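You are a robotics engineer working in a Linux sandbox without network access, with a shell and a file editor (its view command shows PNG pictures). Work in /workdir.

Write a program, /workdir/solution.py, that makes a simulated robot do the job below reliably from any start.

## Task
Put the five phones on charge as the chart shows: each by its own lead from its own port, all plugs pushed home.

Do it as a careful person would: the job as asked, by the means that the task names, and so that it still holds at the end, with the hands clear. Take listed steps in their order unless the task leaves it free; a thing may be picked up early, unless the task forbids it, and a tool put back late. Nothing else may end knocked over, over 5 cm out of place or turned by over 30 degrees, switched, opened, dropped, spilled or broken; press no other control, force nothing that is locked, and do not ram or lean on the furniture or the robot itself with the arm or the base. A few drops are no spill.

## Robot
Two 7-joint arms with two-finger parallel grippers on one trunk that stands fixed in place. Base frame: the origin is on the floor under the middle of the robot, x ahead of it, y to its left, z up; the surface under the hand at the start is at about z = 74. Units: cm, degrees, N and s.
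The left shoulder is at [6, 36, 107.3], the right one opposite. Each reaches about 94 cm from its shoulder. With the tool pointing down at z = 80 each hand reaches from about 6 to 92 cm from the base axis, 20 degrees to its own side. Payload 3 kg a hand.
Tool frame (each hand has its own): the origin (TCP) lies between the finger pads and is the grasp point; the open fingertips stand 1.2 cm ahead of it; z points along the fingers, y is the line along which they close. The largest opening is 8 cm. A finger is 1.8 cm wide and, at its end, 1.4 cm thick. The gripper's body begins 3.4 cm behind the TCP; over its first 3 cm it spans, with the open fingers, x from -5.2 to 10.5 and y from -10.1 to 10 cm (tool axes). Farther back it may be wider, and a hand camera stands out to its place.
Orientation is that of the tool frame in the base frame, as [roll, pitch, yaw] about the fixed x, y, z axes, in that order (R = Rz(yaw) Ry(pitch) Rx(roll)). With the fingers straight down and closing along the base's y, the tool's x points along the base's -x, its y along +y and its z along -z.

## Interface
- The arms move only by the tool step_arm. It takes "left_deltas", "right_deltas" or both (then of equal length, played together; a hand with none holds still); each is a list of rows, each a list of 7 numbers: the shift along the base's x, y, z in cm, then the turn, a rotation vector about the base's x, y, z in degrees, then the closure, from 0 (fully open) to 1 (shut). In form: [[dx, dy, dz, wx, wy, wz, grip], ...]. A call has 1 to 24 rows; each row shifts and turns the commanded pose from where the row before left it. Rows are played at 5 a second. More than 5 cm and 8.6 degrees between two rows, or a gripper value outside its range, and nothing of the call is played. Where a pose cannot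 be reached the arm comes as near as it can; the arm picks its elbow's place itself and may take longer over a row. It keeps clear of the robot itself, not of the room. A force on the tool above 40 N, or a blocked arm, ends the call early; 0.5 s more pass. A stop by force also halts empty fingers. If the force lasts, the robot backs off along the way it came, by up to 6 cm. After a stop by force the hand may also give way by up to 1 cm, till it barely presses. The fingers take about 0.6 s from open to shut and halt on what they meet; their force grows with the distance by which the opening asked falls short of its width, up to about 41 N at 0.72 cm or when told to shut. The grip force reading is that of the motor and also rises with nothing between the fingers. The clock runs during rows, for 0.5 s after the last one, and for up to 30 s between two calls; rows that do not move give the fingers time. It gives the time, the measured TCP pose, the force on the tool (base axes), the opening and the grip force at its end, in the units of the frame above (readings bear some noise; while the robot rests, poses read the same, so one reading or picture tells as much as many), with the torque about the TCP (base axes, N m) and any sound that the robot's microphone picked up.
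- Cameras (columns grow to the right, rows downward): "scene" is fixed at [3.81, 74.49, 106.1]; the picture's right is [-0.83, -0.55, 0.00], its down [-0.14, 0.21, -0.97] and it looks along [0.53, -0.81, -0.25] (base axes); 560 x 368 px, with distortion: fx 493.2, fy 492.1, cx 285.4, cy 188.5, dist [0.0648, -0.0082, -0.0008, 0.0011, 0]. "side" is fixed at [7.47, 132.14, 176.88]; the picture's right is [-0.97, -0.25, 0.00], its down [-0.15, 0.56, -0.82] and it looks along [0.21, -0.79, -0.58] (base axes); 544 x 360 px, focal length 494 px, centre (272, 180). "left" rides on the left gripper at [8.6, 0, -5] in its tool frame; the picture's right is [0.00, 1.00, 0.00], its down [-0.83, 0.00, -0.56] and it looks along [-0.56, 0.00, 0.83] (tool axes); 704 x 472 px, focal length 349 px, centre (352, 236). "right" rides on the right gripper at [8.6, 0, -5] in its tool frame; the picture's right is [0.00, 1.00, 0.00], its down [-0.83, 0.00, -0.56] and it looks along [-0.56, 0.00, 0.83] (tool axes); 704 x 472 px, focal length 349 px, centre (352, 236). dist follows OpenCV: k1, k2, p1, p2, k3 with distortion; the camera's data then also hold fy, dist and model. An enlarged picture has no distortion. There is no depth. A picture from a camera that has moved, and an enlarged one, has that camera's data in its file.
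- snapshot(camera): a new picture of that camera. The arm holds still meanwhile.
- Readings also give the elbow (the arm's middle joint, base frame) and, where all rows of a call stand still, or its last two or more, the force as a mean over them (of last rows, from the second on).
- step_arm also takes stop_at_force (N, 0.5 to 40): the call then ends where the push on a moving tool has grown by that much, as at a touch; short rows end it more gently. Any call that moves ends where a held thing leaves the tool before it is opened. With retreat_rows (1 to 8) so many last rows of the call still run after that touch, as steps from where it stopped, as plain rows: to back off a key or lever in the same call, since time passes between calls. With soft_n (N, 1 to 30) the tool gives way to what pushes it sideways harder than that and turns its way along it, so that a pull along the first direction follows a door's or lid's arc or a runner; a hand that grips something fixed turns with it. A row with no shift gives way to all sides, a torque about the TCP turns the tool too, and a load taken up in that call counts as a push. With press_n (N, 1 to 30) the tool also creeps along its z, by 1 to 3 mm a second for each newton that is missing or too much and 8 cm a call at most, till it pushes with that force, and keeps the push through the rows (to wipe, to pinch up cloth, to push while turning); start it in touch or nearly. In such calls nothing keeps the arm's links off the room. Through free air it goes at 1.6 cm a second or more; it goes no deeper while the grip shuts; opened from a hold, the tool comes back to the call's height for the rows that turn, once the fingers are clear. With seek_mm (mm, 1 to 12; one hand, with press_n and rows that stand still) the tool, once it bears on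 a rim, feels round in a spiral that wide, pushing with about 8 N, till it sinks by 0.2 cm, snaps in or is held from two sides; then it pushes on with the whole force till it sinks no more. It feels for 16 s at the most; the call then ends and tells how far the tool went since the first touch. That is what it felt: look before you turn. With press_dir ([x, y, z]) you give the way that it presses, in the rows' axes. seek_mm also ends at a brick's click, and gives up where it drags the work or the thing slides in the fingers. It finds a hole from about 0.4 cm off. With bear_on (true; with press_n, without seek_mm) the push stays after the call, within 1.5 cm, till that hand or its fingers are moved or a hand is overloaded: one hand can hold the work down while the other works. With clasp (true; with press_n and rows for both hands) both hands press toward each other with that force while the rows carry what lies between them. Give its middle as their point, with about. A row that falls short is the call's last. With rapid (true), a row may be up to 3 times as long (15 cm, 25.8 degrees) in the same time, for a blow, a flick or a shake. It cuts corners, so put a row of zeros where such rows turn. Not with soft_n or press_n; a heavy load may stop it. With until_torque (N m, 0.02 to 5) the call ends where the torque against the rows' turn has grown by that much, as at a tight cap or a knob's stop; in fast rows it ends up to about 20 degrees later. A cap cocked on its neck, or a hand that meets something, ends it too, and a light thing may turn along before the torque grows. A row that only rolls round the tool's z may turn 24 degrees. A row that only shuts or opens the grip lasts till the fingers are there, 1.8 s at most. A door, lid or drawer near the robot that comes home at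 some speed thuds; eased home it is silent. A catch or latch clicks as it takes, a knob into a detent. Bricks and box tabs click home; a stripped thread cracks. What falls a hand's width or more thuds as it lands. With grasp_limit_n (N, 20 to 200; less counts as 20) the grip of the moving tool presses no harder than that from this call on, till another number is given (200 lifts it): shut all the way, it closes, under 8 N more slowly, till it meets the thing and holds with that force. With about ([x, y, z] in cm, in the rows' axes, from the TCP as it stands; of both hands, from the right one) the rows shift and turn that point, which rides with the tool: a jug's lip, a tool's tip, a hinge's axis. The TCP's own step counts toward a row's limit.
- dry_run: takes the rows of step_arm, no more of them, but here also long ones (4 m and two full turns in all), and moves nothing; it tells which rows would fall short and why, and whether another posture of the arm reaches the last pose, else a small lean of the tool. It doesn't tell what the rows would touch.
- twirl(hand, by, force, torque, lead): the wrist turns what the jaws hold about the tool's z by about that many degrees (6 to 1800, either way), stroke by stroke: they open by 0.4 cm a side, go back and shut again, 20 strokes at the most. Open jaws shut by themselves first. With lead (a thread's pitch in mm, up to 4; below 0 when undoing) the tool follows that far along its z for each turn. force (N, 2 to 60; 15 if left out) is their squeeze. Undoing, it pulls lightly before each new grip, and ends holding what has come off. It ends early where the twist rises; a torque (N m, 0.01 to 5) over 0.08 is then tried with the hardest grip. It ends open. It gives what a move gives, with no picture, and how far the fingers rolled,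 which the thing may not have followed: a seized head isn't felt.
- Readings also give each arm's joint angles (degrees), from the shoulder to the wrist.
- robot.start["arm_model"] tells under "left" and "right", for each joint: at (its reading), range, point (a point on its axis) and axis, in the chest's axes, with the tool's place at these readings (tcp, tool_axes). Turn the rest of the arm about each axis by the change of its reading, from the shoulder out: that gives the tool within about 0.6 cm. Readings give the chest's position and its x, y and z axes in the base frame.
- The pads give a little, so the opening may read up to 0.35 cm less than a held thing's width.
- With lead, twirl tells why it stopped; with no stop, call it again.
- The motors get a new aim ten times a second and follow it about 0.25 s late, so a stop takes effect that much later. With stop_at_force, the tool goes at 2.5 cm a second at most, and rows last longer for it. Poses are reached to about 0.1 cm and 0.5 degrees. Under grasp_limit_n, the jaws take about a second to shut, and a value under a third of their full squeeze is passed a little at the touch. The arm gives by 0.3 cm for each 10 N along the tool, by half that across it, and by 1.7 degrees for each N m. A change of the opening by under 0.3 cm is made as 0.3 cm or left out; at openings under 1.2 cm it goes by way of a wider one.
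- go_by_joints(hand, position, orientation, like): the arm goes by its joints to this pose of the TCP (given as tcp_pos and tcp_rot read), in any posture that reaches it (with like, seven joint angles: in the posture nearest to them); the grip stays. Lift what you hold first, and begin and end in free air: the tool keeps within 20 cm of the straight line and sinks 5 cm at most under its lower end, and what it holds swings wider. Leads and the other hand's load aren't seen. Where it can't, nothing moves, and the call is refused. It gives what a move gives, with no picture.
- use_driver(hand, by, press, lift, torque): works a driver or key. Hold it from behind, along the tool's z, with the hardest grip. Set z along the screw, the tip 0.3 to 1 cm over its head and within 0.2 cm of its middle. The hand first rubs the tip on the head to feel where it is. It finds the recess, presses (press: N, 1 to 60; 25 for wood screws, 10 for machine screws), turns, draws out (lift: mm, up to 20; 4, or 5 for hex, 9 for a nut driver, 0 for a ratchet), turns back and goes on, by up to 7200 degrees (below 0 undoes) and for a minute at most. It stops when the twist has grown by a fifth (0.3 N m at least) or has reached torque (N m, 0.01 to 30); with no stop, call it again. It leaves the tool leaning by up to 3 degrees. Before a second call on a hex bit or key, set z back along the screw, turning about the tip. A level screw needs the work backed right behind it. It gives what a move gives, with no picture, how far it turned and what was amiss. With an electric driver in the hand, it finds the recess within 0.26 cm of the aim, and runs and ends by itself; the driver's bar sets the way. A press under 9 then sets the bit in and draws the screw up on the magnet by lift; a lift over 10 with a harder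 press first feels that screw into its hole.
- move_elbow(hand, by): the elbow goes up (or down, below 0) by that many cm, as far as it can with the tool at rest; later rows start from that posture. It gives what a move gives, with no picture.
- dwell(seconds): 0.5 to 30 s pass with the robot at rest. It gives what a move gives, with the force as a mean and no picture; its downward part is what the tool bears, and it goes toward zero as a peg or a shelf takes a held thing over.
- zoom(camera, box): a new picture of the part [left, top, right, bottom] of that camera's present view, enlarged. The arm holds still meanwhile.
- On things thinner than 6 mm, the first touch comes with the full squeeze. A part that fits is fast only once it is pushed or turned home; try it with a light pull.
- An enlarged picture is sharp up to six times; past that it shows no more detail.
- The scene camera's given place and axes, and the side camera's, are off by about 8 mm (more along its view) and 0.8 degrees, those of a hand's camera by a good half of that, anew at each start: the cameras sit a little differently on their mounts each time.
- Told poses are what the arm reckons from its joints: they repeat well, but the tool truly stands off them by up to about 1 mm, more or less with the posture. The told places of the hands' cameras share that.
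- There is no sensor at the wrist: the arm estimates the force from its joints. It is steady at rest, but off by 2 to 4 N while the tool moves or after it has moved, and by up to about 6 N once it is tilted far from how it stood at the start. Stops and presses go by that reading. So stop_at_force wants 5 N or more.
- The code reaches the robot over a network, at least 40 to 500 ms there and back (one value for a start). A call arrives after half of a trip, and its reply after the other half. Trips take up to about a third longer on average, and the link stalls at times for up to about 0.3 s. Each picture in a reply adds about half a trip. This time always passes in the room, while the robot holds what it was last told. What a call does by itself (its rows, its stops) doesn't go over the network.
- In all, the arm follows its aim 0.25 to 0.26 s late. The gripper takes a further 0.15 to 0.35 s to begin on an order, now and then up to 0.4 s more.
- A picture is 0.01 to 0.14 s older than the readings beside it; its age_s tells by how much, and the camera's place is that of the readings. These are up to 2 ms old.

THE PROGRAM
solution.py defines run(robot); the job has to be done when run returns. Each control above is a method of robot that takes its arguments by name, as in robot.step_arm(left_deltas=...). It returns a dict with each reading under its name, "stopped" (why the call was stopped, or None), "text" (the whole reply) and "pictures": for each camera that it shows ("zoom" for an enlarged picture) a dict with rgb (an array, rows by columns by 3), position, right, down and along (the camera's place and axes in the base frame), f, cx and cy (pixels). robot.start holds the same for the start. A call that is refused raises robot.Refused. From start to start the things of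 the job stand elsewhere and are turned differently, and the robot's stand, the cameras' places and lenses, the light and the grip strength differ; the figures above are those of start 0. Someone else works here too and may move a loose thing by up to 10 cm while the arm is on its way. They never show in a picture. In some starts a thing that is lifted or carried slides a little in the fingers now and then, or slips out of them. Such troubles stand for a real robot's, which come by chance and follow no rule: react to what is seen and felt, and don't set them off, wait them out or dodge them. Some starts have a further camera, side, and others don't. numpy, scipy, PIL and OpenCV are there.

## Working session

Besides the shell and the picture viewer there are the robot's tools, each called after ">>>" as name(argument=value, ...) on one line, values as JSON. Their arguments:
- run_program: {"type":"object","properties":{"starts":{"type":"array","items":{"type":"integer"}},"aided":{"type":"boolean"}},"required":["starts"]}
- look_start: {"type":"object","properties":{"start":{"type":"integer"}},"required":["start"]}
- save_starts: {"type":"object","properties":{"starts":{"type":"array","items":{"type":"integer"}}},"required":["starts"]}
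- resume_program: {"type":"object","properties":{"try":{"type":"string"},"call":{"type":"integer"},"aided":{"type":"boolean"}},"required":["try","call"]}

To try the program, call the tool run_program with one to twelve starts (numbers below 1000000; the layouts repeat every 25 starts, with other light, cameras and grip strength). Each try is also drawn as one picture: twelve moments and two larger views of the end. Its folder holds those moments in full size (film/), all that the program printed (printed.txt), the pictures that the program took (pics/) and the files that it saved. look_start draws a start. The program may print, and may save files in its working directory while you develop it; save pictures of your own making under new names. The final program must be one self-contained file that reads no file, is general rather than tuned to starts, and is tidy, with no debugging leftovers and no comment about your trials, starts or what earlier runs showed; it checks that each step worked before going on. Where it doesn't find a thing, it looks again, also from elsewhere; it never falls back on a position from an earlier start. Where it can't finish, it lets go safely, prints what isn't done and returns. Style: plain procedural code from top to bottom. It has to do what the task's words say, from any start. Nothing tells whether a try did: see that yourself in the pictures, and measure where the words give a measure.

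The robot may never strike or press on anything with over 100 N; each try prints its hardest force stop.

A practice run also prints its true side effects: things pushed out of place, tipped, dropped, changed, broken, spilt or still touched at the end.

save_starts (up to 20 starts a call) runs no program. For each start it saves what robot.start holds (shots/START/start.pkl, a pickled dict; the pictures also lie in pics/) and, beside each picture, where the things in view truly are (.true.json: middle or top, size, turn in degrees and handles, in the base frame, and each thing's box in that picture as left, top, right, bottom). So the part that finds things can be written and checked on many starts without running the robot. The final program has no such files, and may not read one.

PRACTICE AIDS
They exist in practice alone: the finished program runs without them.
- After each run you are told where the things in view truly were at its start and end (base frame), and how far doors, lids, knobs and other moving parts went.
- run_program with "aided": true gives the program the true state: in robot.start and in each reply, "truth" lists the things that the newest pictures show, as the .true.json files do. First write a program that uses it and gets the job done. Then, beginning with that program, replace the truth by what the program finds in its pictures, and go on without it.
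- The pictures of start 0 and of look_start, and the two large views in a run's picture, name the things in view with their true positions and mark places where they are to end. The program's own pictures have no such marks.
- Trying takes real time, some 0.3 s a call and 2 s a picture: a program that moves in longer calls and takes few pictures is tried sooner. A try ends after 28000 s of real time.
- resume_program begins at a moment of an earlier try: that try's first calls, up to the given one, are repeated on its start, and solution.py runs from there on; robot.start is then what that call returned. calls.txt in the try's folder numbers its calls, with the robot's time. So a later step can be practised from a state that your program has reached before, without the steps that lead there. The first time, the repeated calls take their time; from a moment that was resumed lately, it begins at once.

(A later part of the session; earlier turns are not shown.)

>>> run_program(starts=[9800,9901,10002,10103,10204,10305,10406,10507,10608,10709,10810,10911], aided=false)

```text
start 9800: the program ran to its end; ended at 695 s after 466 calls; force stops 2, the hardest at 40 N; side effects: none; picture: runs/041_start9800/film.png
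truly, at the start (base frame, cm): blue charging lead middle [52.0, 7.6, 74.2]; blue flat plug middle [50.7, -18.7, 74.4], turned 177.0 degrees; blue oval plug middle [53.3, 33.7, 74.4], turned -3.0 degrees; pink charging lead middle [55.3, -6.3, 74.2]; pink flat plug middle [54.8, 20.0, 74.4], turned 1.0 degrees; pink oval plug middle [55.8, -32.5, 74.4], turned -179.0 degrees; white charging lead middle [33.7, -3.3, 74.2]; white flat plug middle [36.2, -29.5, 74.4], turned -175.0 degrees; white oval plug middle [31.3, 22.8, 74.4], turned 5.0 degrees; orange charging lead middle [41.0, -19.9, 74.2]; orange flat plug middle [39.2, 6.4, 74.4], turned 4.0 degrees; orange oval plug middle [42.9, -46.0, 74.4], turned -176.0 degrees; green charging lead middle [31.9, -17.9, 74.2]; green flat plug middle [29.9, 8.3, 74.4], turned 10.0 degrees; green oval plug middle [32.2, -44.1, 74.4], turned 180.0 degrees; teal cased phone middle [63.8, 14.9, 77.2], turned -90.0 degrees
truly, at the end (base frame, cm): blue charging lead middle [43.5, 7.6, 75.3]; blue flat plug middle [55.3, 4.7, 77.2], turned -90.0 degrees; blue oval plug middle [55.2, 14.9, 77.2], turned -90.0 degrees; pink charging lead middle [47.8, -5.6, 76.1]; pink flat plug middle [55.3, 1.1, 77.2], turned -90.0 degrees; pink oval plug middle [55.2, -19.9, 77.2], turned -90.0 degrees; white charging lead middle [43.5, 8.1, 75.6]; white flat plug middle [55.3, -2.5, 77.2], turned -90.0 degrees; white oval plug middle [55.1, 23.3, 77.2], turned -90.0 degrees; orange charging lead middle [46.9, -16.5, 75.9]; orange flat plug middle [55.3, -6.1, 77.2], turned -90.0 degrees; orange oval plug middle [55.2, -36.7, 77.2], turned -90.0 degrees; green charging lead middle [46.1, -13.6, 75.5]; green flat plug middle [55.3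, -9.7, 77.2], turned -90.0 degrees; green oval plug middle [55.2, -28.3, 77.2], turned -90.0 degrees

start 9901: the program ran to its end; ended at 647 s after 383 calls; force stops 1, the hardest at 40 N; side effects: none; picture: runs/041_start9901/film.png
truly, at the start (base frame, cm): blue charging lead middle [55.5, 9.1, 74.2]; blue flat plug middle [57.2, -17.1, 74.4], turned -177.0 degrees; blue oval plug middle [54.7, 35.3, 74.4], turned 3.0 degrees; pink charging lead middle [48.8, -3.6, 74.2]; pink flat plug middle [47.5, 22.6, 74.4], turned 3.0 degrees; pink oval plug middle [50.1, -29.8, 74.4], turned -177.0 degrees; white charging lead middle [33.7, 18.3, 74.2]; white flat plug middle [35.9, -7.9, 74.4], turned -174.0 degrees; white oval plug middle [31.9, 44.5, 74.4], turned 4.0 degrees; orange charging lead middle [42.3, 1.1, 74.2]; orange flat plug middle [41.6, 27.4, 74.4], turned 2.0 degrees; orange oval plug middle [43.1, -25.1, 74.4], turned -178.0 degrees; green charging lead middle [33.9, -4.3, 74.2]; green flat plug middle [33.0, 22.0, 74.4], turned 1.0 degrees; green oval plug middle [35.0, -30.5, 74.4], turned -178.0 degrees; teal cased phone middle [63.8, 24.9, 77.2], turned -90.0 degrees
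truly, at the end (base frame, cm): blue charging lead middle [47.4, 12.8, 75.7]; blue flat plug middle [55.3, 14.7, 77.2], turned -90.0 degrees; blue oval plug middle [55.2, 24.9, 77.2], turned 90.0 degrees; pink charging lead middle [42.8, -1.5, 75.2]; pink flat plug middle [55.3, 11.1, 77.2], turned -90.0 degrees; pink oval plug middle [55.2, -10.0, 77.2], turned -90.0 degrees; white charging lead middle [43.9, 17.3, 75.3]; white flat plug middle [55.3, 7.5, 77.2], turned -90.0 degrees; white oval plug middle [55.2, 33.4, 77.2], turned -90.0 degrees; orange charging lead middle [44.4, -9.2, 75.3]; orange flat plug middle [55.3, 3.9, 77.2], turned -90.0 degrees; orange oval plug middle [55.2, -26.7, 77.2], turned -90.0 degrees; green charging lead middle [43.8, -4.7, 75.6]; green flat plug middle [55.3, 0.3, 77.2], turned -90.0 degrees; green oval plug middle [55.2, -18.2, 77.2], turned -90.0 degrees

start 10002: the program ran to its end; ended at 545 s after 341 calls; force stops 2, the hardest at 40 N; side effects: none; picture: runs/041_start10002/film.png
truly, at the start (base frame, cm): blue charging lead middle [42.9, 13.1, 74.2]; blue flat plug middle [48.7, -12.5, 74.4], turned -167.0 degrees; blue oval plug middle [37.2, 38.7, 74.4], turned 13.0 degrees; pink charging lead middle [45.9, -3.7, 74.2]; pink flat plug middle [44.5, 22.6, 74.4], turned 3.0 degrees; pink oval plug middle [47.3, -29.8, 74.4], turned -177.0 degrees; white charging lead middle [36.3, 2.2, 74.3]; white flat plug middle [36.8, -24.0, 74.4], turned -179.0 degrees; white oval plug middle [36.3, 28.3, 74.4], turned 0.0 degrees; orange charging lead middle [37.1, -6.2, 74.2]; orange flat plug middle [34.6, 19.9, 74.4], turned 4.0 degrees; orange oval plug middle [39.9, -32.2, 74.4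], turned -175.0 degrees; green charging lead middle [29.8, 0.3, 74.2]; green flat plug middle [29.2, 26.6, 74.4], turned 1.0 degrees; green oval plug middle [30.6, -25.9, 74.4], turned -179.0 degrees; grey cased phone middle [58.8, -31.7, 77.2], turned -90.0 degrees
truly, at the end (base frame, cm): blue charging lead middle [44.0, 13.2, 75.9]; blue flat plug middle [50.3, 9.7, 77.2], turned -90.0 degrees; blue oval plug middle [50.2, 19.9, 77.2], turned -90.0 degrees; pink charging lead middle [38.2, -2.0, 75.1]; pink flat plug middle [50.3, 6.1, 77.2], turned -90.0 degrees; pink oval plug middle [50.2, -15.0, 77.2], turned -90.0 degrees; white charging lead middle [39.4, 12.3, 75.2]; white flat plug middle [50.3, 2.5, 77.2], turned -90.0 degrees; white oval plug middle [50.2, 28.3, 77.2], turned -90.0 degrees; orange charging lead middle [41.4, -12.2, 75.7]; orange flat plug middle [50.3, -1.1, 77.2], turned -90.0 degrees; orange oval plug middle [50.2, -31.7, 77.2], turned -90.0 degrees; green charging lead middle [39.9, -9.0, 75.5]; green flat plug middle [50.3, -4.7, 77.2], turned -90.0 degrees; green oval plug middle [50.2, -23.3, 77.2], turned -90.0 degrees

start 10103: the program ran to its end; ended at 1172 s after 773 calls; force stops 0; side effects: none; picture: runs/041_start10103/film.png
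truly, at the start (base frame, cm): blue charging lead middle [42.9, 13.5, 74.3]; blue flat plug middle [42.2, -12.5, 74.4], turned -178.0 degrees; blue oval plug middle [41.9, 39.2, 74.4], turned 11.0 degrees; pink charging lead middle [53.1, 0.3, 74.2]; pink flat plug middle [55.7, 26.4, 74.4], turned -5.0 degrees; pink oval plug middle [50.7, -25.8, 74.4], turned 175.0 degrees; white charging lead middle [39.5, 13.7, 74.2]; white flat plug middle [34.6, -12.2, 74.4], turned 169.0 degrees; white oval plug middle [45.1, 39.3, 74.4], turned -13.0 degrees; orange charging lead middle [50.0, 6.6, 74.2]; orange flat plug middle [51.0, 32.9, 74.4], turned -2.0 degrees; orange oval plug middle [49.1, -19.5, 74.4], turned 178.0 degrees; green charging lead middle [32.4, -3.3, 74.2]; green flat plug middle [31.2, 22.9, 74.4], turned 3.0 degrees; teal cased phone middle [63.8, 24.9, 77.2], turned -90.0 degrees; red cased phone middle [63.8, 33.3, 77.2], turned -90.0 degrees
truly, at the end (base frame, cm): blue charging lead middle [41.9, 20.2, 75.1]; blue flat plug middle [55.3, 14.7, 77.2], turned -90.0 degrees; blue oval plug middle [55.2, 24.9, 77.2], turned -90.0 degrees; pink charging lead middle [43.4, -1.1, 75.0]; pink flat plug middle [55.3, 11.1, 77.2], turned -90.0 degrees; pink oval plug middle [55.2, -9.8, 77.2], turned -90.0 degrees; white charging lead middle [42.8, 19.9, 75.5]; white flat plug middle [55.3, 7.5, 77.2], turned -90.0 degrees; white oval plug middle [55.2, 33.3, 77.2], turned -90.0 degrees; orange charging lead middle [44.3, -11.7, 75.2]; orange flat plug middle [55.3, 3.9, 77.2], turned -90.0 degrees; orange oval plug middle [55.2, -26.7, 77.2], turned -90.0 degrees; green charging lead middle [43.0, -8.4, 75.6]; green flat plug middle [55.3,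 0.3, 77.2], turned -90.0 degrees; green oval plug middle [55.2, -18.3, 77.2], turned -90.0 degrees

start 10204: the program ran to its end; ended at 690 s after 446 calls; force stops 0; side effects: none; picture: runs/041_start10204/film.png
truly, at the start (base frame, cm): blue charging lead middle [51.9, 8.5, 74.2]; blue flat plug middle [50.0, -17.7, 74.6], turned 178.0 degrees; blue oval plug middle [54.3, 34.6, 74.4], turned -5.0 degrees; pink charging lead middle [55.3, -13.2, 74.2]; pink flat plug middle [51.6, 12.7, 74.5], turned 5.0 degrees; pink oval plug middle [59.2, -39.1, 74.4], turned -172.0 degrees; white charging lead middle [47.5, -9.3, 74.2]; white flat plug middle [53.5, -34.9, 74.4], turned -167.0 degrees; white oval plug middle [41.6, 16.2, 74.4], turned 13.0 degrees; orange charging lead middle [55.1, 0.5, 74.3]; orange flat plug middle [61.0, 25.9, 74.4], turned -12.0 degrees; orange oval plug middle [50.3, -24.9, 74.5], turned 174.0 degrees; green charging lead middle [38.4, -3.2, 74.2]; green flat plug middle [39.7, 23.0, 74.4], turned -3.0 degrees; green oval plug middle [37.3, -29.4, 74.4], turned 177.0 degrees; teal cased phone middle [68.8, 19.9, 77.2], turned -90.0 degrees
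truly, at the end (base frame, cm): blue charging lead middle [47.7, 13.3, 75.2]; blue flat plug middle [60.3, 9.7, 77.2], turned -90.0 degrees; blue oval plug middle [60.2, 19.9, 77.2], turned -90.0 degrees; pink charging lead middle [47.8, -6.4, 75.0]; pink flat plug middle [60.3, 6.1, 77.2], turned -90.0 degrees; pink oval plug middle [60.2, -14.9, 77.2], turned -90.0 degrees; white charging lead middle [48.9, 12.4, 75.3]; white flat plug middle [60.3, 2.5, 77.2], turned -90.0 degrees; white oval plug middle [60.2, 28.3, 77.2], turned -90.0 degrees; orange charging lead middle [50.3, -13.0, 75.6]; orange flat plug middle [60.3, -1.1, 77.2], turned -90.0 degrees; orange oval plug middle [60.2, -31.7, 77.2], turned -90.0 degrees; green charging lead middle [51.0, -7.3, 75.9]; green flat plug middle [60.3, -4.7, 77.2], turned -90.0 degrees; green oval plug middle [60.2, -23.3, 77.2], turned -90.0 degrees

start 10305: the program ran to its end; ended at 712 s after 527 calls; force stops 0; side effects: none; picture: runs/041_start10305/film.png
truly, at the start (base frame, cm): blue charging lead middle [49.9, 10.3, 74.3]; blue flat plug middle [55.0, -15.3, 74.5], turned -165.0 degrees; blue oval plug middle [47.8, 36.3, 74.4], turned 8.0 degrees; pink charging lead middle [52.2, 0.8, 74.3]; pink flat plug middle [51.3, 27.0, 74.4], turned 0.0 degrees; pink oval plug middle [53.2, -25.3, 74.4], turned -178.0 degrees; white charging lead middle [41.5, 7.1, 74.2]; white flat plug middle [39.2, -19.0, 74.4], turned 175.0 degrees; white oval plug middle [44.1, 33.1, 74.4], turned -5.0 degrees; orange charging lead middle [49.0, -5.0, 74.3]; orange flat plug middle [55.3, 20.3, 74.4], turned -4.0 degrees; orange oval plug middle [44.2, -30.6, 74.4], turned 178.0 degrees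; green charging lead middle [45.0, -5.1, 74.2]; green flat plug middle [44.0, 21.1, 74.4], turned -1.0 degrees; green oval plug middle [48.0, -31.0, 74.4], turned -174.0 degrees; red cased phone middle [68.8, 33.3, 77.2], turned -90.0 degrees
truly, at the end (base frame, cm): blue charging lead middle [48.5, 15.3, 75.4]; blue flat plug middle [60.3, 14.7, 77.2], turned -90.0 degrees; blue oval plug middle [60.2, 24.9, 77.2], turned -90.0 degrees; pink charging lead middle [47.4, 0.5, 75.2]; pink flat plug middle [60.3, 11.1, 77.2], turned -90.0 degrees; pink oval plug middle [60.1, -9.9, 77.2], turned -90.0 degrees; white charging lead middle [48.0, 20.0, 75.4]; white flat plug middle [60.3, 7.5, 77.2], turned -90.0 degrees; white oval plug middle [60.2, 33.3, 77.2], turned -90.0 degrees; orange charging lead middle [49.8, -11.2, 75.1]; orange flat plug middle [60.3, 3.9, 77.2], turned -90.0 degrees; orange oval plug middle [60.2, -26.7, 77.2], turned -90.0 degrees; green charging lead middle [49.0, -4.7, 75.5]; green flat plug middle [60.3, 0.3, 77.2], turned -90.0 degrees; green oval plug middle [60.2, -18.3, 77.2], turned -90.0 degrees

start 10406: the program ran to its end; ended at 504 s after 314 calls; force stops 0; side effects: none; picture: runs/041_start10406/film.png
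truly, at the start (base frame, cm): blue charging lead middle [42.7, 2.9, 74.3]; blue flat plug middle [45.9, -22.8, 74.5], turned 178.0 degrees; blue oval plug middle [40.0, 28.8, 74.4], turned 6.0 degrees; pink charging lead middle [47.1, -7.0, 74.2]; pink flat plug middle [50.8, 19.0, 74.4], turned -7.0 degrees; pink oval plug middle [43.7, -32.9, 74.4], turned 174.0 degrees; white charging lead middle [45.3, 10.0, 74.3]; white flat plug middle [50.4, -15.6, 74.4], turned -176.0 degrees; white oval plug middle [39.8, 35.6, 74.4], turned 12.0 degrees; orange charging lead middle [44.7, -0.5, 74.3]; orange flat plug middle [51.1, 25.0, 74.4], turned -14.0 degrees; orange oval plug middle [38.4, -25.8, 74.5], turned 168.0 degrees; green charging lead middle [38.2, -17.8, 74.2]; green flat plug middle [31.5, 7.7, 74.4], turned 15.0 degrees; green oval plug middle [45.0, -43.0, 74.4], turned -165.0 degrees; red cased phone middle [63.8, 28.3, 77.2], turned -90.0 degrees
truly, at the end (base frame, cm): blue charging lead middle [44.0, 9.2, 75.6]; blue flat plug middle [55.3, 9.7, 77.2], turned -90.0 degrees; blue oval plug middle [55.2, 19.9, 77.2], turned -90.0 degrees; pink charging lead middle [43.8, -4.6, 75.1]; pink flat plug middle [55.3, 6.1, 77.2], turned -90.0 degrees; pink oval plug middle [55.2, -14.9, 77.2], turned -90.0 degrees; white charging lead middle [44.1, 12.4, 75.3]; white flat plug middle [55.3, 2.5, 77.2], turned -90.0 degrees; white oval plug middle [55.2, 28.3, 77.2], turned -90.0 degrees; orange charging lead middle [45.5, -12.7, 75.7]; orange flat plug middle [55.3, -1.1, 77.2], turned -90.0 degrees; orange oval plug middle [55.2, -31.7, 77.2], turned -90.0 degrees; green charging lead middle [43.4, -11.0, 75.4]; green flat plug middle [55.3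, -4.7, 77.2], turned -90.0 degrees; green oval plug middle [55.2, -23.3, 77.2], turned -90.0 degrees

start 10507: the program ran to its end; ended at 508 s after 362 calls; force stops 0; side effects: none; picture: runs/041_start10507/film.png
truly, at the start (base frame, cm): blue charging lead middle [57.8, -7.9, 74.2]; blue flat plug middle [59.2, -34.2, 74.4], turned -177.0 degrees; blue oval plug middle [56.4, 18.2, 74.4], turned 3.0 degrees; pink charging lead middle [55.2, -15.8, 74.3]; pink flat plug middle [58.2, 10.3, 74.5], turned -11.0 degrees; pink oval plug middle [53.7, -41.9, 74.4], turned 177.0 degrees; white charging lead middle [46.3, 0.3, 74.2]; white flat plug middle [43.4, -25.8, 74.4], turned 174.0 degrees; white oval plug middle [49.4, 26.4, 74.4], turned -7.0 degrees; orange charging lead middle [47.1, -7.1, 74.2]; orange flat plug middle [46.3, 19.1, 74.4], turned 2.0 degrees; orange oval plug middle [48.0, -33.3, 74.4], turned -178.0 degrees; green charging lead middle [47.7, -7.8, 74.2]; green flat plug middle [52.0, 18.1, 74.4], turned -9.0 degrees; green oval plug middle [43.7, -33.7, 74.4], turned 171.0 degrees; teal cased phone middle [73.8, 9.9, 77.2], turned -90.0 degrees
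truly, at the end (base frame, cm): blue charging lead middle [54.8, -0.3, 75.5]; blue flat plug middle [65.3, -0.3, 77.2], turned -90.0 degrees; blue oval plug middle [65.2, 9.9, 77.2], turned -90.0 degrees; pink charging lead middle [52.5, -15.2, 75.1]; pink flat plug middle [65.3, -3.9, 77.2], turned -90.0 degrees; pink oval plug middle [65.2, -24.9, 77.2], turned -90.0 degrees; white charging lead middle [53.7, 2.9, 75.4]; white flat plug middle [65.3, -7.5, 77.2], turned -90.0 degrees; white oval plug middle [65.2, 18.3, 77.2], turned -90.0 degrees; orange charging lead middle [55.3, -22.8, 75.9]; orange flat plug middle [65.3, -11.1, 77.2], turned -90.0 degrees; orange oval plug middle [65.2, -41.6, 77.2], turned -90.0 degrees; green charging lead middle [53.2, -20.8, 75.4]; green flat plug middle [65.3, -14.7, 77.2], turned -90.0 degrees; green oval plug middle [65.2, -33.2, 77.2], turned -90.0 degrees

start 10608: the program ran to its end; ended at 575 s after 380 calls; force stops 1, the hardest at 40 N; side effects: none; picture: runs/041_start10608/film.png
truly, at the start (base frame, cm): blue charging lead middle [51.6, 16.7, 74.3]; blue flat plug middle [50.1, -9.5, 74.4], turned 176.0 degrees; blue oval plug middle [53.9, 42.8, 74.4], turned -4.0 degrees; pink charging lead middle [56.1, 6.4, 74.2]; pink flat plug middle [51.1, 32.2, 74.5], turned 12.0 degrees; pink oval plug middle [60.6, -19.4, 74.4], turned -170.0 degrees; white charging lead middle [39.3, 15.6, 74.2]; white flat plug middle [39.8, -10.6, 74.4], turned -179.0 degrees; white oval plug middle [38.9, 41.8, 74.4], turned 1.0 degrees; orange charging lead middle [51.0, 16.2, 74.2]; orange flat plug middle [45.1, 41.5, 74.4], turned 10.0 degrees; orange oval plug middle [56.3, -9.3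, 74.4], turned -175.0 degrees; green charging lead middle [35.1, 1.7, 74.2]; green flat plug middle [35.4, 28.0, 74.4], turned 0.0 degrees; green oval plug middle [35.0, -24.5, 74.4], turned 180.0 degrees; teal cased phone middle [68.8, 29.9, 77.2], turned -90.0 degrees
truly, at the end (base frame, cm): blue charging lead middle [52.4, 20.4, 75.8]; blue flat plug middle [60.3, 19.7, 77.2], turned -90.0 degrees; blue oval plug middle [60.2, 29.9, 77.2], turned -90.0 degrees; pink charging lead middle [48.9, 2.0, 75.2]; pink flat plug middle [60.3, 16.1, 77.2], turned -90.0 degrees; pink oval plug middle [60.2, -4.9, 77.2], turned -90.0 degrees; white charging lead middle [48.4, 23.6, 75.2]; white flat plug middle [60.3, 12.5, 77.2], turned -90.0 degrees; white oval plug middle [60.2, 38.3, 77.2], turned -90.0 degrees; orange charging lead middle [51.9, -1.6, 75.4]; orange flat plug middle [60.3, 8.9, 77.2], turned -90.0 degrees; orange oval plug middle [60.2, -21.7, 77.2], turned -90.0 degrees; green charging lead middle [49.5, 0.4, 75.5]; green flat plug middle [60.3, 5.3, 77.2], turned -90.0 degrees; green oval plug middle [60.2, -13.3, 77.2], turned -90.0 degrees

start 10709: the program ran to its end; ended at 550 s after 338 calls; force stops 0; side effects: none; picture: runs/041_start10709/film.png
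truly, at the start (base frame, cm): blue charging lead middle [55.3, 13.5, 74.3]; blue flat plug middle [52.0, -12.4, 74.4], turned 173.0 degrees; blue oval plug middle [58.4, 39.3, 74.4], turned -6.0 degrees; pink charging lead middle [55.8, 5.4, 74.2]; pink flat plug middle [55.9, 31.7, 74.4], turned 0.0 degrees; pink oval plug middle [55.5, -20.8, 74.4], turned 179.0 degrees; white charging lead middle [46.6, -1.1, 74.3]; white flat plug middle [47.6, -27.2, 74.4], turned -175.0 degrees; white oval plug middle [44.4, 24.8, 74.4], turned 3.0 degrees; orange charging lead middle [49.7, 6.8, 74.3]; orange flat plug middle [49.7, 32.7, 74.4], turned -6.0 degrees; orange oval plug middle [49.6, -19.1, 74.4], turned 178.0 degrees; green charging lead middle [49.1, 15.5, 74.2]; green flat plug middle [54.6, 41.2, 74.4], turned -12.0 degrees; green oval plug middle [44.0, -10.0, 74.4], turned 174.0 degrees; purple cased phone middle [73.8, -13.3, 77.2], turned -90.0 degrees
truly, at the end (base frame, cm): blue charging lead middle [59.5, 20.5, 75.1]; blue flat plug middle [65.3, 19.7, 77.2], turned -90.0 degrees; blue oval plug middle [65.2, 30.0, 77.2], turned -90.0 degrees; pink charging lead middle [52.6, 5.0, 75.0]; pink flat plug middle [65.3, 16.1, 77.2], turned -90.0 degrees; pink oval plug middle [65.0, -4.8, 77.2], turned -90.0 degrees; white charging lead middle [53.0, 24.9, 75.3]; white flat plug middle [65.3, 12.5, 77.2], turned -90.0 degrees; white oval plug middle [65.2, 38.3, 77.2], turned -90.0 degrees; orange charging lead middle [56.8, -1.6, 76.0]; orange flat plug middle [65.3, 8.9, 77.2], turned -90.0 degrees; orange oval plug middle [65.2, -21.7, 77.2], turned -90.0 degrees; green charging lead middle [55.5, 0.6, 75.5]; green flat plug middle [65.3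, 5.3, 77.2], turned -90.0 degrees; green oval plug middle [65.2, -13.3, 77.2], turned -90.0 degrees

start 10810: the program ran to its end; ended at 541 s after 363 calls; force stops 1, the hardest at 40 N; side effects: none; picture: runs/041_start10810/film.png
truly, at the start (base frame, cm): blue charging lead middle [50.6, 4.7, 74.2]; blue flat plug middle [54.9, -21.0, 74.4], turned -175.0 degrees; blue oval plug middle [46.4, 30.5, 74.4], turned 9.0 degrees; pink charging lead middle [59.8, 3.5, 74.2]; pink flat plug middle [57.5, 29.7, 74.4], turned 5.0 degrees; pink oval plug middle [62.2, -22.6, 74.4], turned -175.0 degrees; white charging lead middle [52.6, 13.0, 74.2]; white flat plug middle [56.5, -12.8, 74.4], turned -177.0 degrees; white oval plug middle [49.1, 38.9, 74.4], turned 9.0 degrees; orange charging lead middle [52.9, -6.0, 74.4]; orange flat plug middle [56.0, 19.8, 74.4], turned -9.0 degrees; orange oval plug middle [50.1, -31.9, 74.4], turned 175.0 degrees; green charging lead middle [36.5, -10.2, 74.2]; green flat plug middle [37.2, 16.1, 74.4], turned -1.0 degrees; green oval plug middle [36.1, -36.4, 74.4], turned 179.0 degrees; purple cased phone middle [68.8, -23.3, 77.2], turned -90.0 degrees
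truly, at the end (base frame, cm): blue charging lead middle [48.8, 10.2, 75.3]; blue flat plug middle [60.3, 9.7, 77.2], turned -88.0 degrees; blue oval plug middle [60.2, 19.9, 77.2], turned -90.0 degrees; pink charging lead middle [47.5, -5.1, 75.1]; pink flat plug middle [60.3, 6.1, 77.2], turned -90.0 degrees; pink oval plug middle [60.2, -14.9, 77.2], turned -90.0 degrees; white charging lead middle [48.6, 15.8, 75.1]; white flat plug middle [60.3, 2.5, 77.2], turned -90.0 degrees; white oval plug middle [60.2, 28.3, 77.2], turned -90.0 degrees; orange charging lead middle [53.2, -10.9, 75.8]; orange flat plug middle [60.3, -1.1, 77.2], turned -90.0 degrees; orange oval plug middle [60.2, -31.6, 77.2], turned -91.0 degrees; green charging lead middle [50.0, -9.0, 75.4]; green flat plug middle [60.3, -4.7, 77.2], turned -90.0 degrees; green oval plug middle [60.2, -23.3, 77.2], turned -90.0 degrees

start 10911: the program ran to its end; ended at 535 s after 321 calls; force stops 0; side effects: none; picture: runs/041_start10911/film.png
truly, at the start (base frame, cm): blue charging lead middle [61.1, 12.6, 74.3]; blue flat plug middle [58.7, -12.5, 74.5], turned 154.0 degrees; blue oval plug middle [58.5, 38.4, 74.4], turned 1.0 degrees; pink charging lead middle [61.2, -4.6, 74.2]; pink flat plug middle [56.5, 21.0, 74.4], turned 8.0 degrees; pink oval plug middle [65.1, -30.2, 74.4], turned -173.0 degrees; white charging lead middle [50.7, 16.0, 74.3]; white flat plug middle [47.2, -10.1, 74.4], turned 173.0 degrees; white oval plug middle [53.8, 41.9, 74.4], turned -7.0 degrees; orange charging lead middle [50.1, 10.2, 74.2]; orange flat plug middle [49.7, 36.0, 74.4], turned -6.0 degrees; orange oval plug middle [50.6, -15.7, 74.4], turned -180.0 degrees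; green charging lead middle [40.9, -6.0, 74.2]; green flat plug middle [41.6, 20.3, 74.4], turned -1.0 degrees; green oval plug middle [40.4, -32.2, 74.4], turned 179.0 degrees; teal cased phone middle [73.8, 24.9, 77.2], turned -90.0 degrees
truly, at the end (base frame, cm): blue charging lead middle [60.4, 15.2, 75.3]; blue flat plug middle [65.3, 14.7, 77.2], turned -90.0 degrees; blue oval plug middle [65.2, 24.9, 77.2], turned -90.0 degrees; pink charging lead middle [59.5, -1.8, 75.1]; pink flat plug middle [65.3, 11.1, 77.2], turned -90.0 degrees; pink oval plug middle [65.2, -9.9, 77.2], turned -90.0 degrees; white charging lead middle [53.5, 18.7, 75.2]; white flat plug middle [65.3, 7.6, 77.2], turned -90.0 degrees; white oval plug middle [65.2, 33.3, 77.2], turned -90.0 degrees; orange charging lead middle [56.2, -7.1, 75.8]; orange flat plug middle [65.3, 3.9, 77.2], turned -90.0 degrees; orange oval plug middle [65.2, -26.6, 77.2], turned -90.0 degrees; green charging lead middle [54.6, -5.1, 75.3]; green flat plug middle [65.3, 0.3, 77.2], turned -90.0 degrees; green oval plug middle [65.2, -18.2, 77.2], turned -90.0 degrees
```

```bash
cd /workdir && for d in runs/041_*; do echo "$d: $(wc -c < $d/printed.txt) bytes, $(ls $d/pics/*.png | wc -l) pics"; cat $d/printed.txt; done; cat gt.py; cat gv.py; ls runs/041_start10709/pics | tail -30; tail -30 runs/041_start10709/calls.txt | cut -c1-200
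```

```text
runs/041_start10002: 0 bytes, 94 pics
runs/041_start10103: 0 bytes, 174 pics
runs/041_start10204: 0 bytes, 115 pics
runs/041_start10305: 0 bytes, 130 pics
runs/041_start10406: 0 bytes, 90 pics
runs/041_start10507: 0 bytes, 100 pics
runs/041_start10608: 0 bytes, 101 pics
runs/041_start10709: 0 bytes, 97 pics
runs/041_start10810: 0 bytes, 100 pics
runs/041_start10911: 0 bytes, 91 pics
runs/041_start9800: 0 bytes, 118 pics
runs/041_start9901: 0 bytes, 103 pics
import glob,pickle,sys,numpy as np,collections
import solution as S
for d in sorted(glob.glob(sys.argv[1])):
    R=collections.defaultdict(list)
    for f in sorted(glob.glob(d+'/g*.pkl')):
        pic,s,kind,t=pickle.load(open(f,'rb')); R[round(s[1]),kind].append('%.2f'%S.seat_gap(pic,s,kind)+(f'({t[0][2]:.0f},{t[0][3]})' if t and (abs(abs(t[0][2])-90)>1 or abs(t[0][3]-90)>1) else ''))
    print(d,' | '.join(k[1][0]+' '+' '.join(v) for k,v in sorted(R.items())))
import glob,pickle,sys,numpy as np,cv2
from PIL import Image
import solution as S
ims=[]
for f in sys.argv[1:]:
    pic,s,kind,t=pickle.load(open(f,'rb'))
    pts=S.grid_points(s[0]+np.arange(1.2,-4,-0.015),s[1]+np.arange(2.1,-2.1,-0.015),77.6)
    im=np.ascontiguousarray(np.nan_to_num(S.sample(pic['rgb'],S.project(pic,pts))).astype(np.uint8))
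    cv2.putText(im,'%.2f %s'%(S.seat_gap.__closure__ is None and S.seat_gap(pic,s,kind),f[-8:-4]),(5,340),0,0.6,(255,0,0),2)
    ims.append(im)
while len(ims)%5: ims.append(ims[0]*0)
Image.fromarray(np.vstack([np.hstack(ims[k:k+5]) for k in range(0,len(ims),5)])).save('view/a.png')
323_zoom.json
323_zoom.png
326_zoom.json
326_zoom.png
328_zoom.json
328_zoom.png
336_left.json
336_left.png
338_right.json
338_right.png
342_zoom.json
342_zoom.png
346_zoom.json
346_zoom.png
350_zoom.json
350_zoom.png
354_zoom.json
354_zoom.png
359_zoom.json
359_zoom.png
363_zoom.json
363_zoom.png
367_zoom.json
367_zoom.png
371_zoom.json
371_zoom.png
375_zoom.json
375_zoom.png
379_zoom.json
379_zoom.png
309 519.2 s go_by_joints
310 521.9 s go_by_joints
311 523.4 s step_arm
312 523.7 s zoom
313 524.8 s go_by_joints
314 526.0 s go_by_joints
315 527.0 s step_arm
316 527.4 s zoom
317 528.6 s go_by_joints
318 529.8 s go_by_joints
319 530.8 s step_arm
320 531.1 s zoom
321 532.2 s go_by_joints
322 533.3 s go_by_joints
323 534.3 s step_arm
324 534.6 s zoom
325 535.7 s go_by_joints
326 537.0 s go_by_joints
327 538.0 s step_arm
328 538.2 s zoom
329 539.4 s go_by_joints
330 540.8 s go_by_joints
331 541.8 s step_arm
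332 542.1 s zoom
333 543.2 s go_by_joints
334 544.4 s go_by_joints
335 545.5 s step_arm
336 545.7 s zoom
337 548.8 s go_by_joints
338 549.8 s go_by_joints
```

View /workdir/runs/041_start10709/film.png

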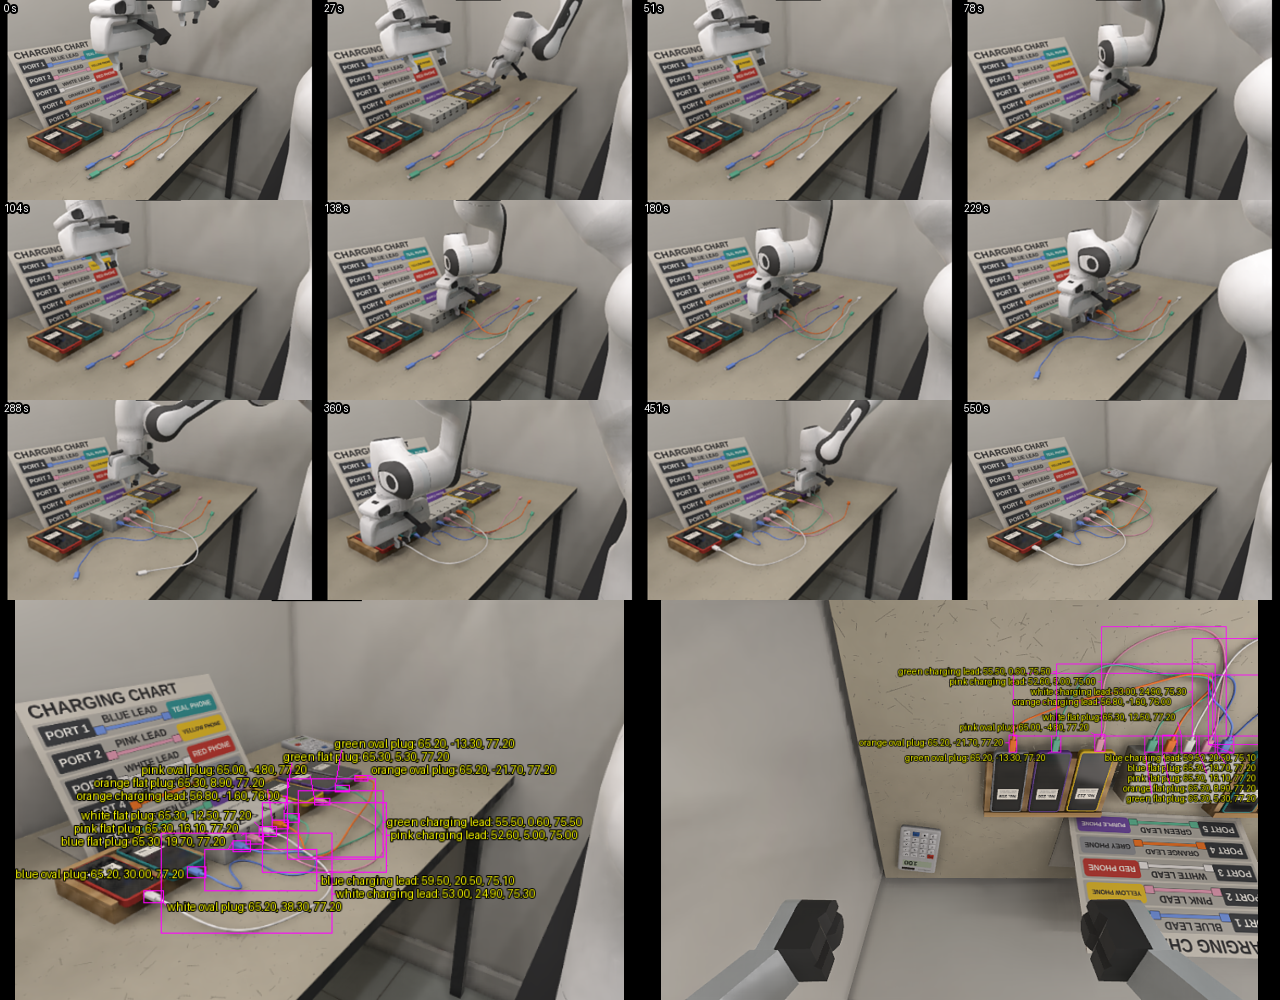

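```bash
cd /workdir && cat > seats.py <<'EOF'
import glob,sys,json,numpy as np,cv2
from PIL import Image
rows=[]
for d in sys.argv[1:]:
    fs=sorted(glob.glob(d+'/pics/*_zoom.png'),key=lambda f:int(f.split('/')[-1].split('_')[0]))[-10:]
    ims=[]
    for f in fs:
        im=np.array(Image.open(f).convert('RGB'))
        h,w=im.shape[:2]
        im=cv2.resize(im,(300,int(300*h/w)),interpolation=cv2.INTER_AREA)
        cv2.putText(im,d.split('start')[1]+' '+f.split('/')[-1][:4],(3,14),0,0.45,(255,0,0),1)
        ims.append(cv2.resize(im,(300,204)))
    rows+= [np.hstack(ims[:5]),np.hstack(ims[5:])]
Image.fromarray(np.vstack(rows)).save('view/a.png')
EOF
python3 seats.py runs/041_start10709 runs/041_start10810 runs/041_start10305
```

```text
(no output)
```

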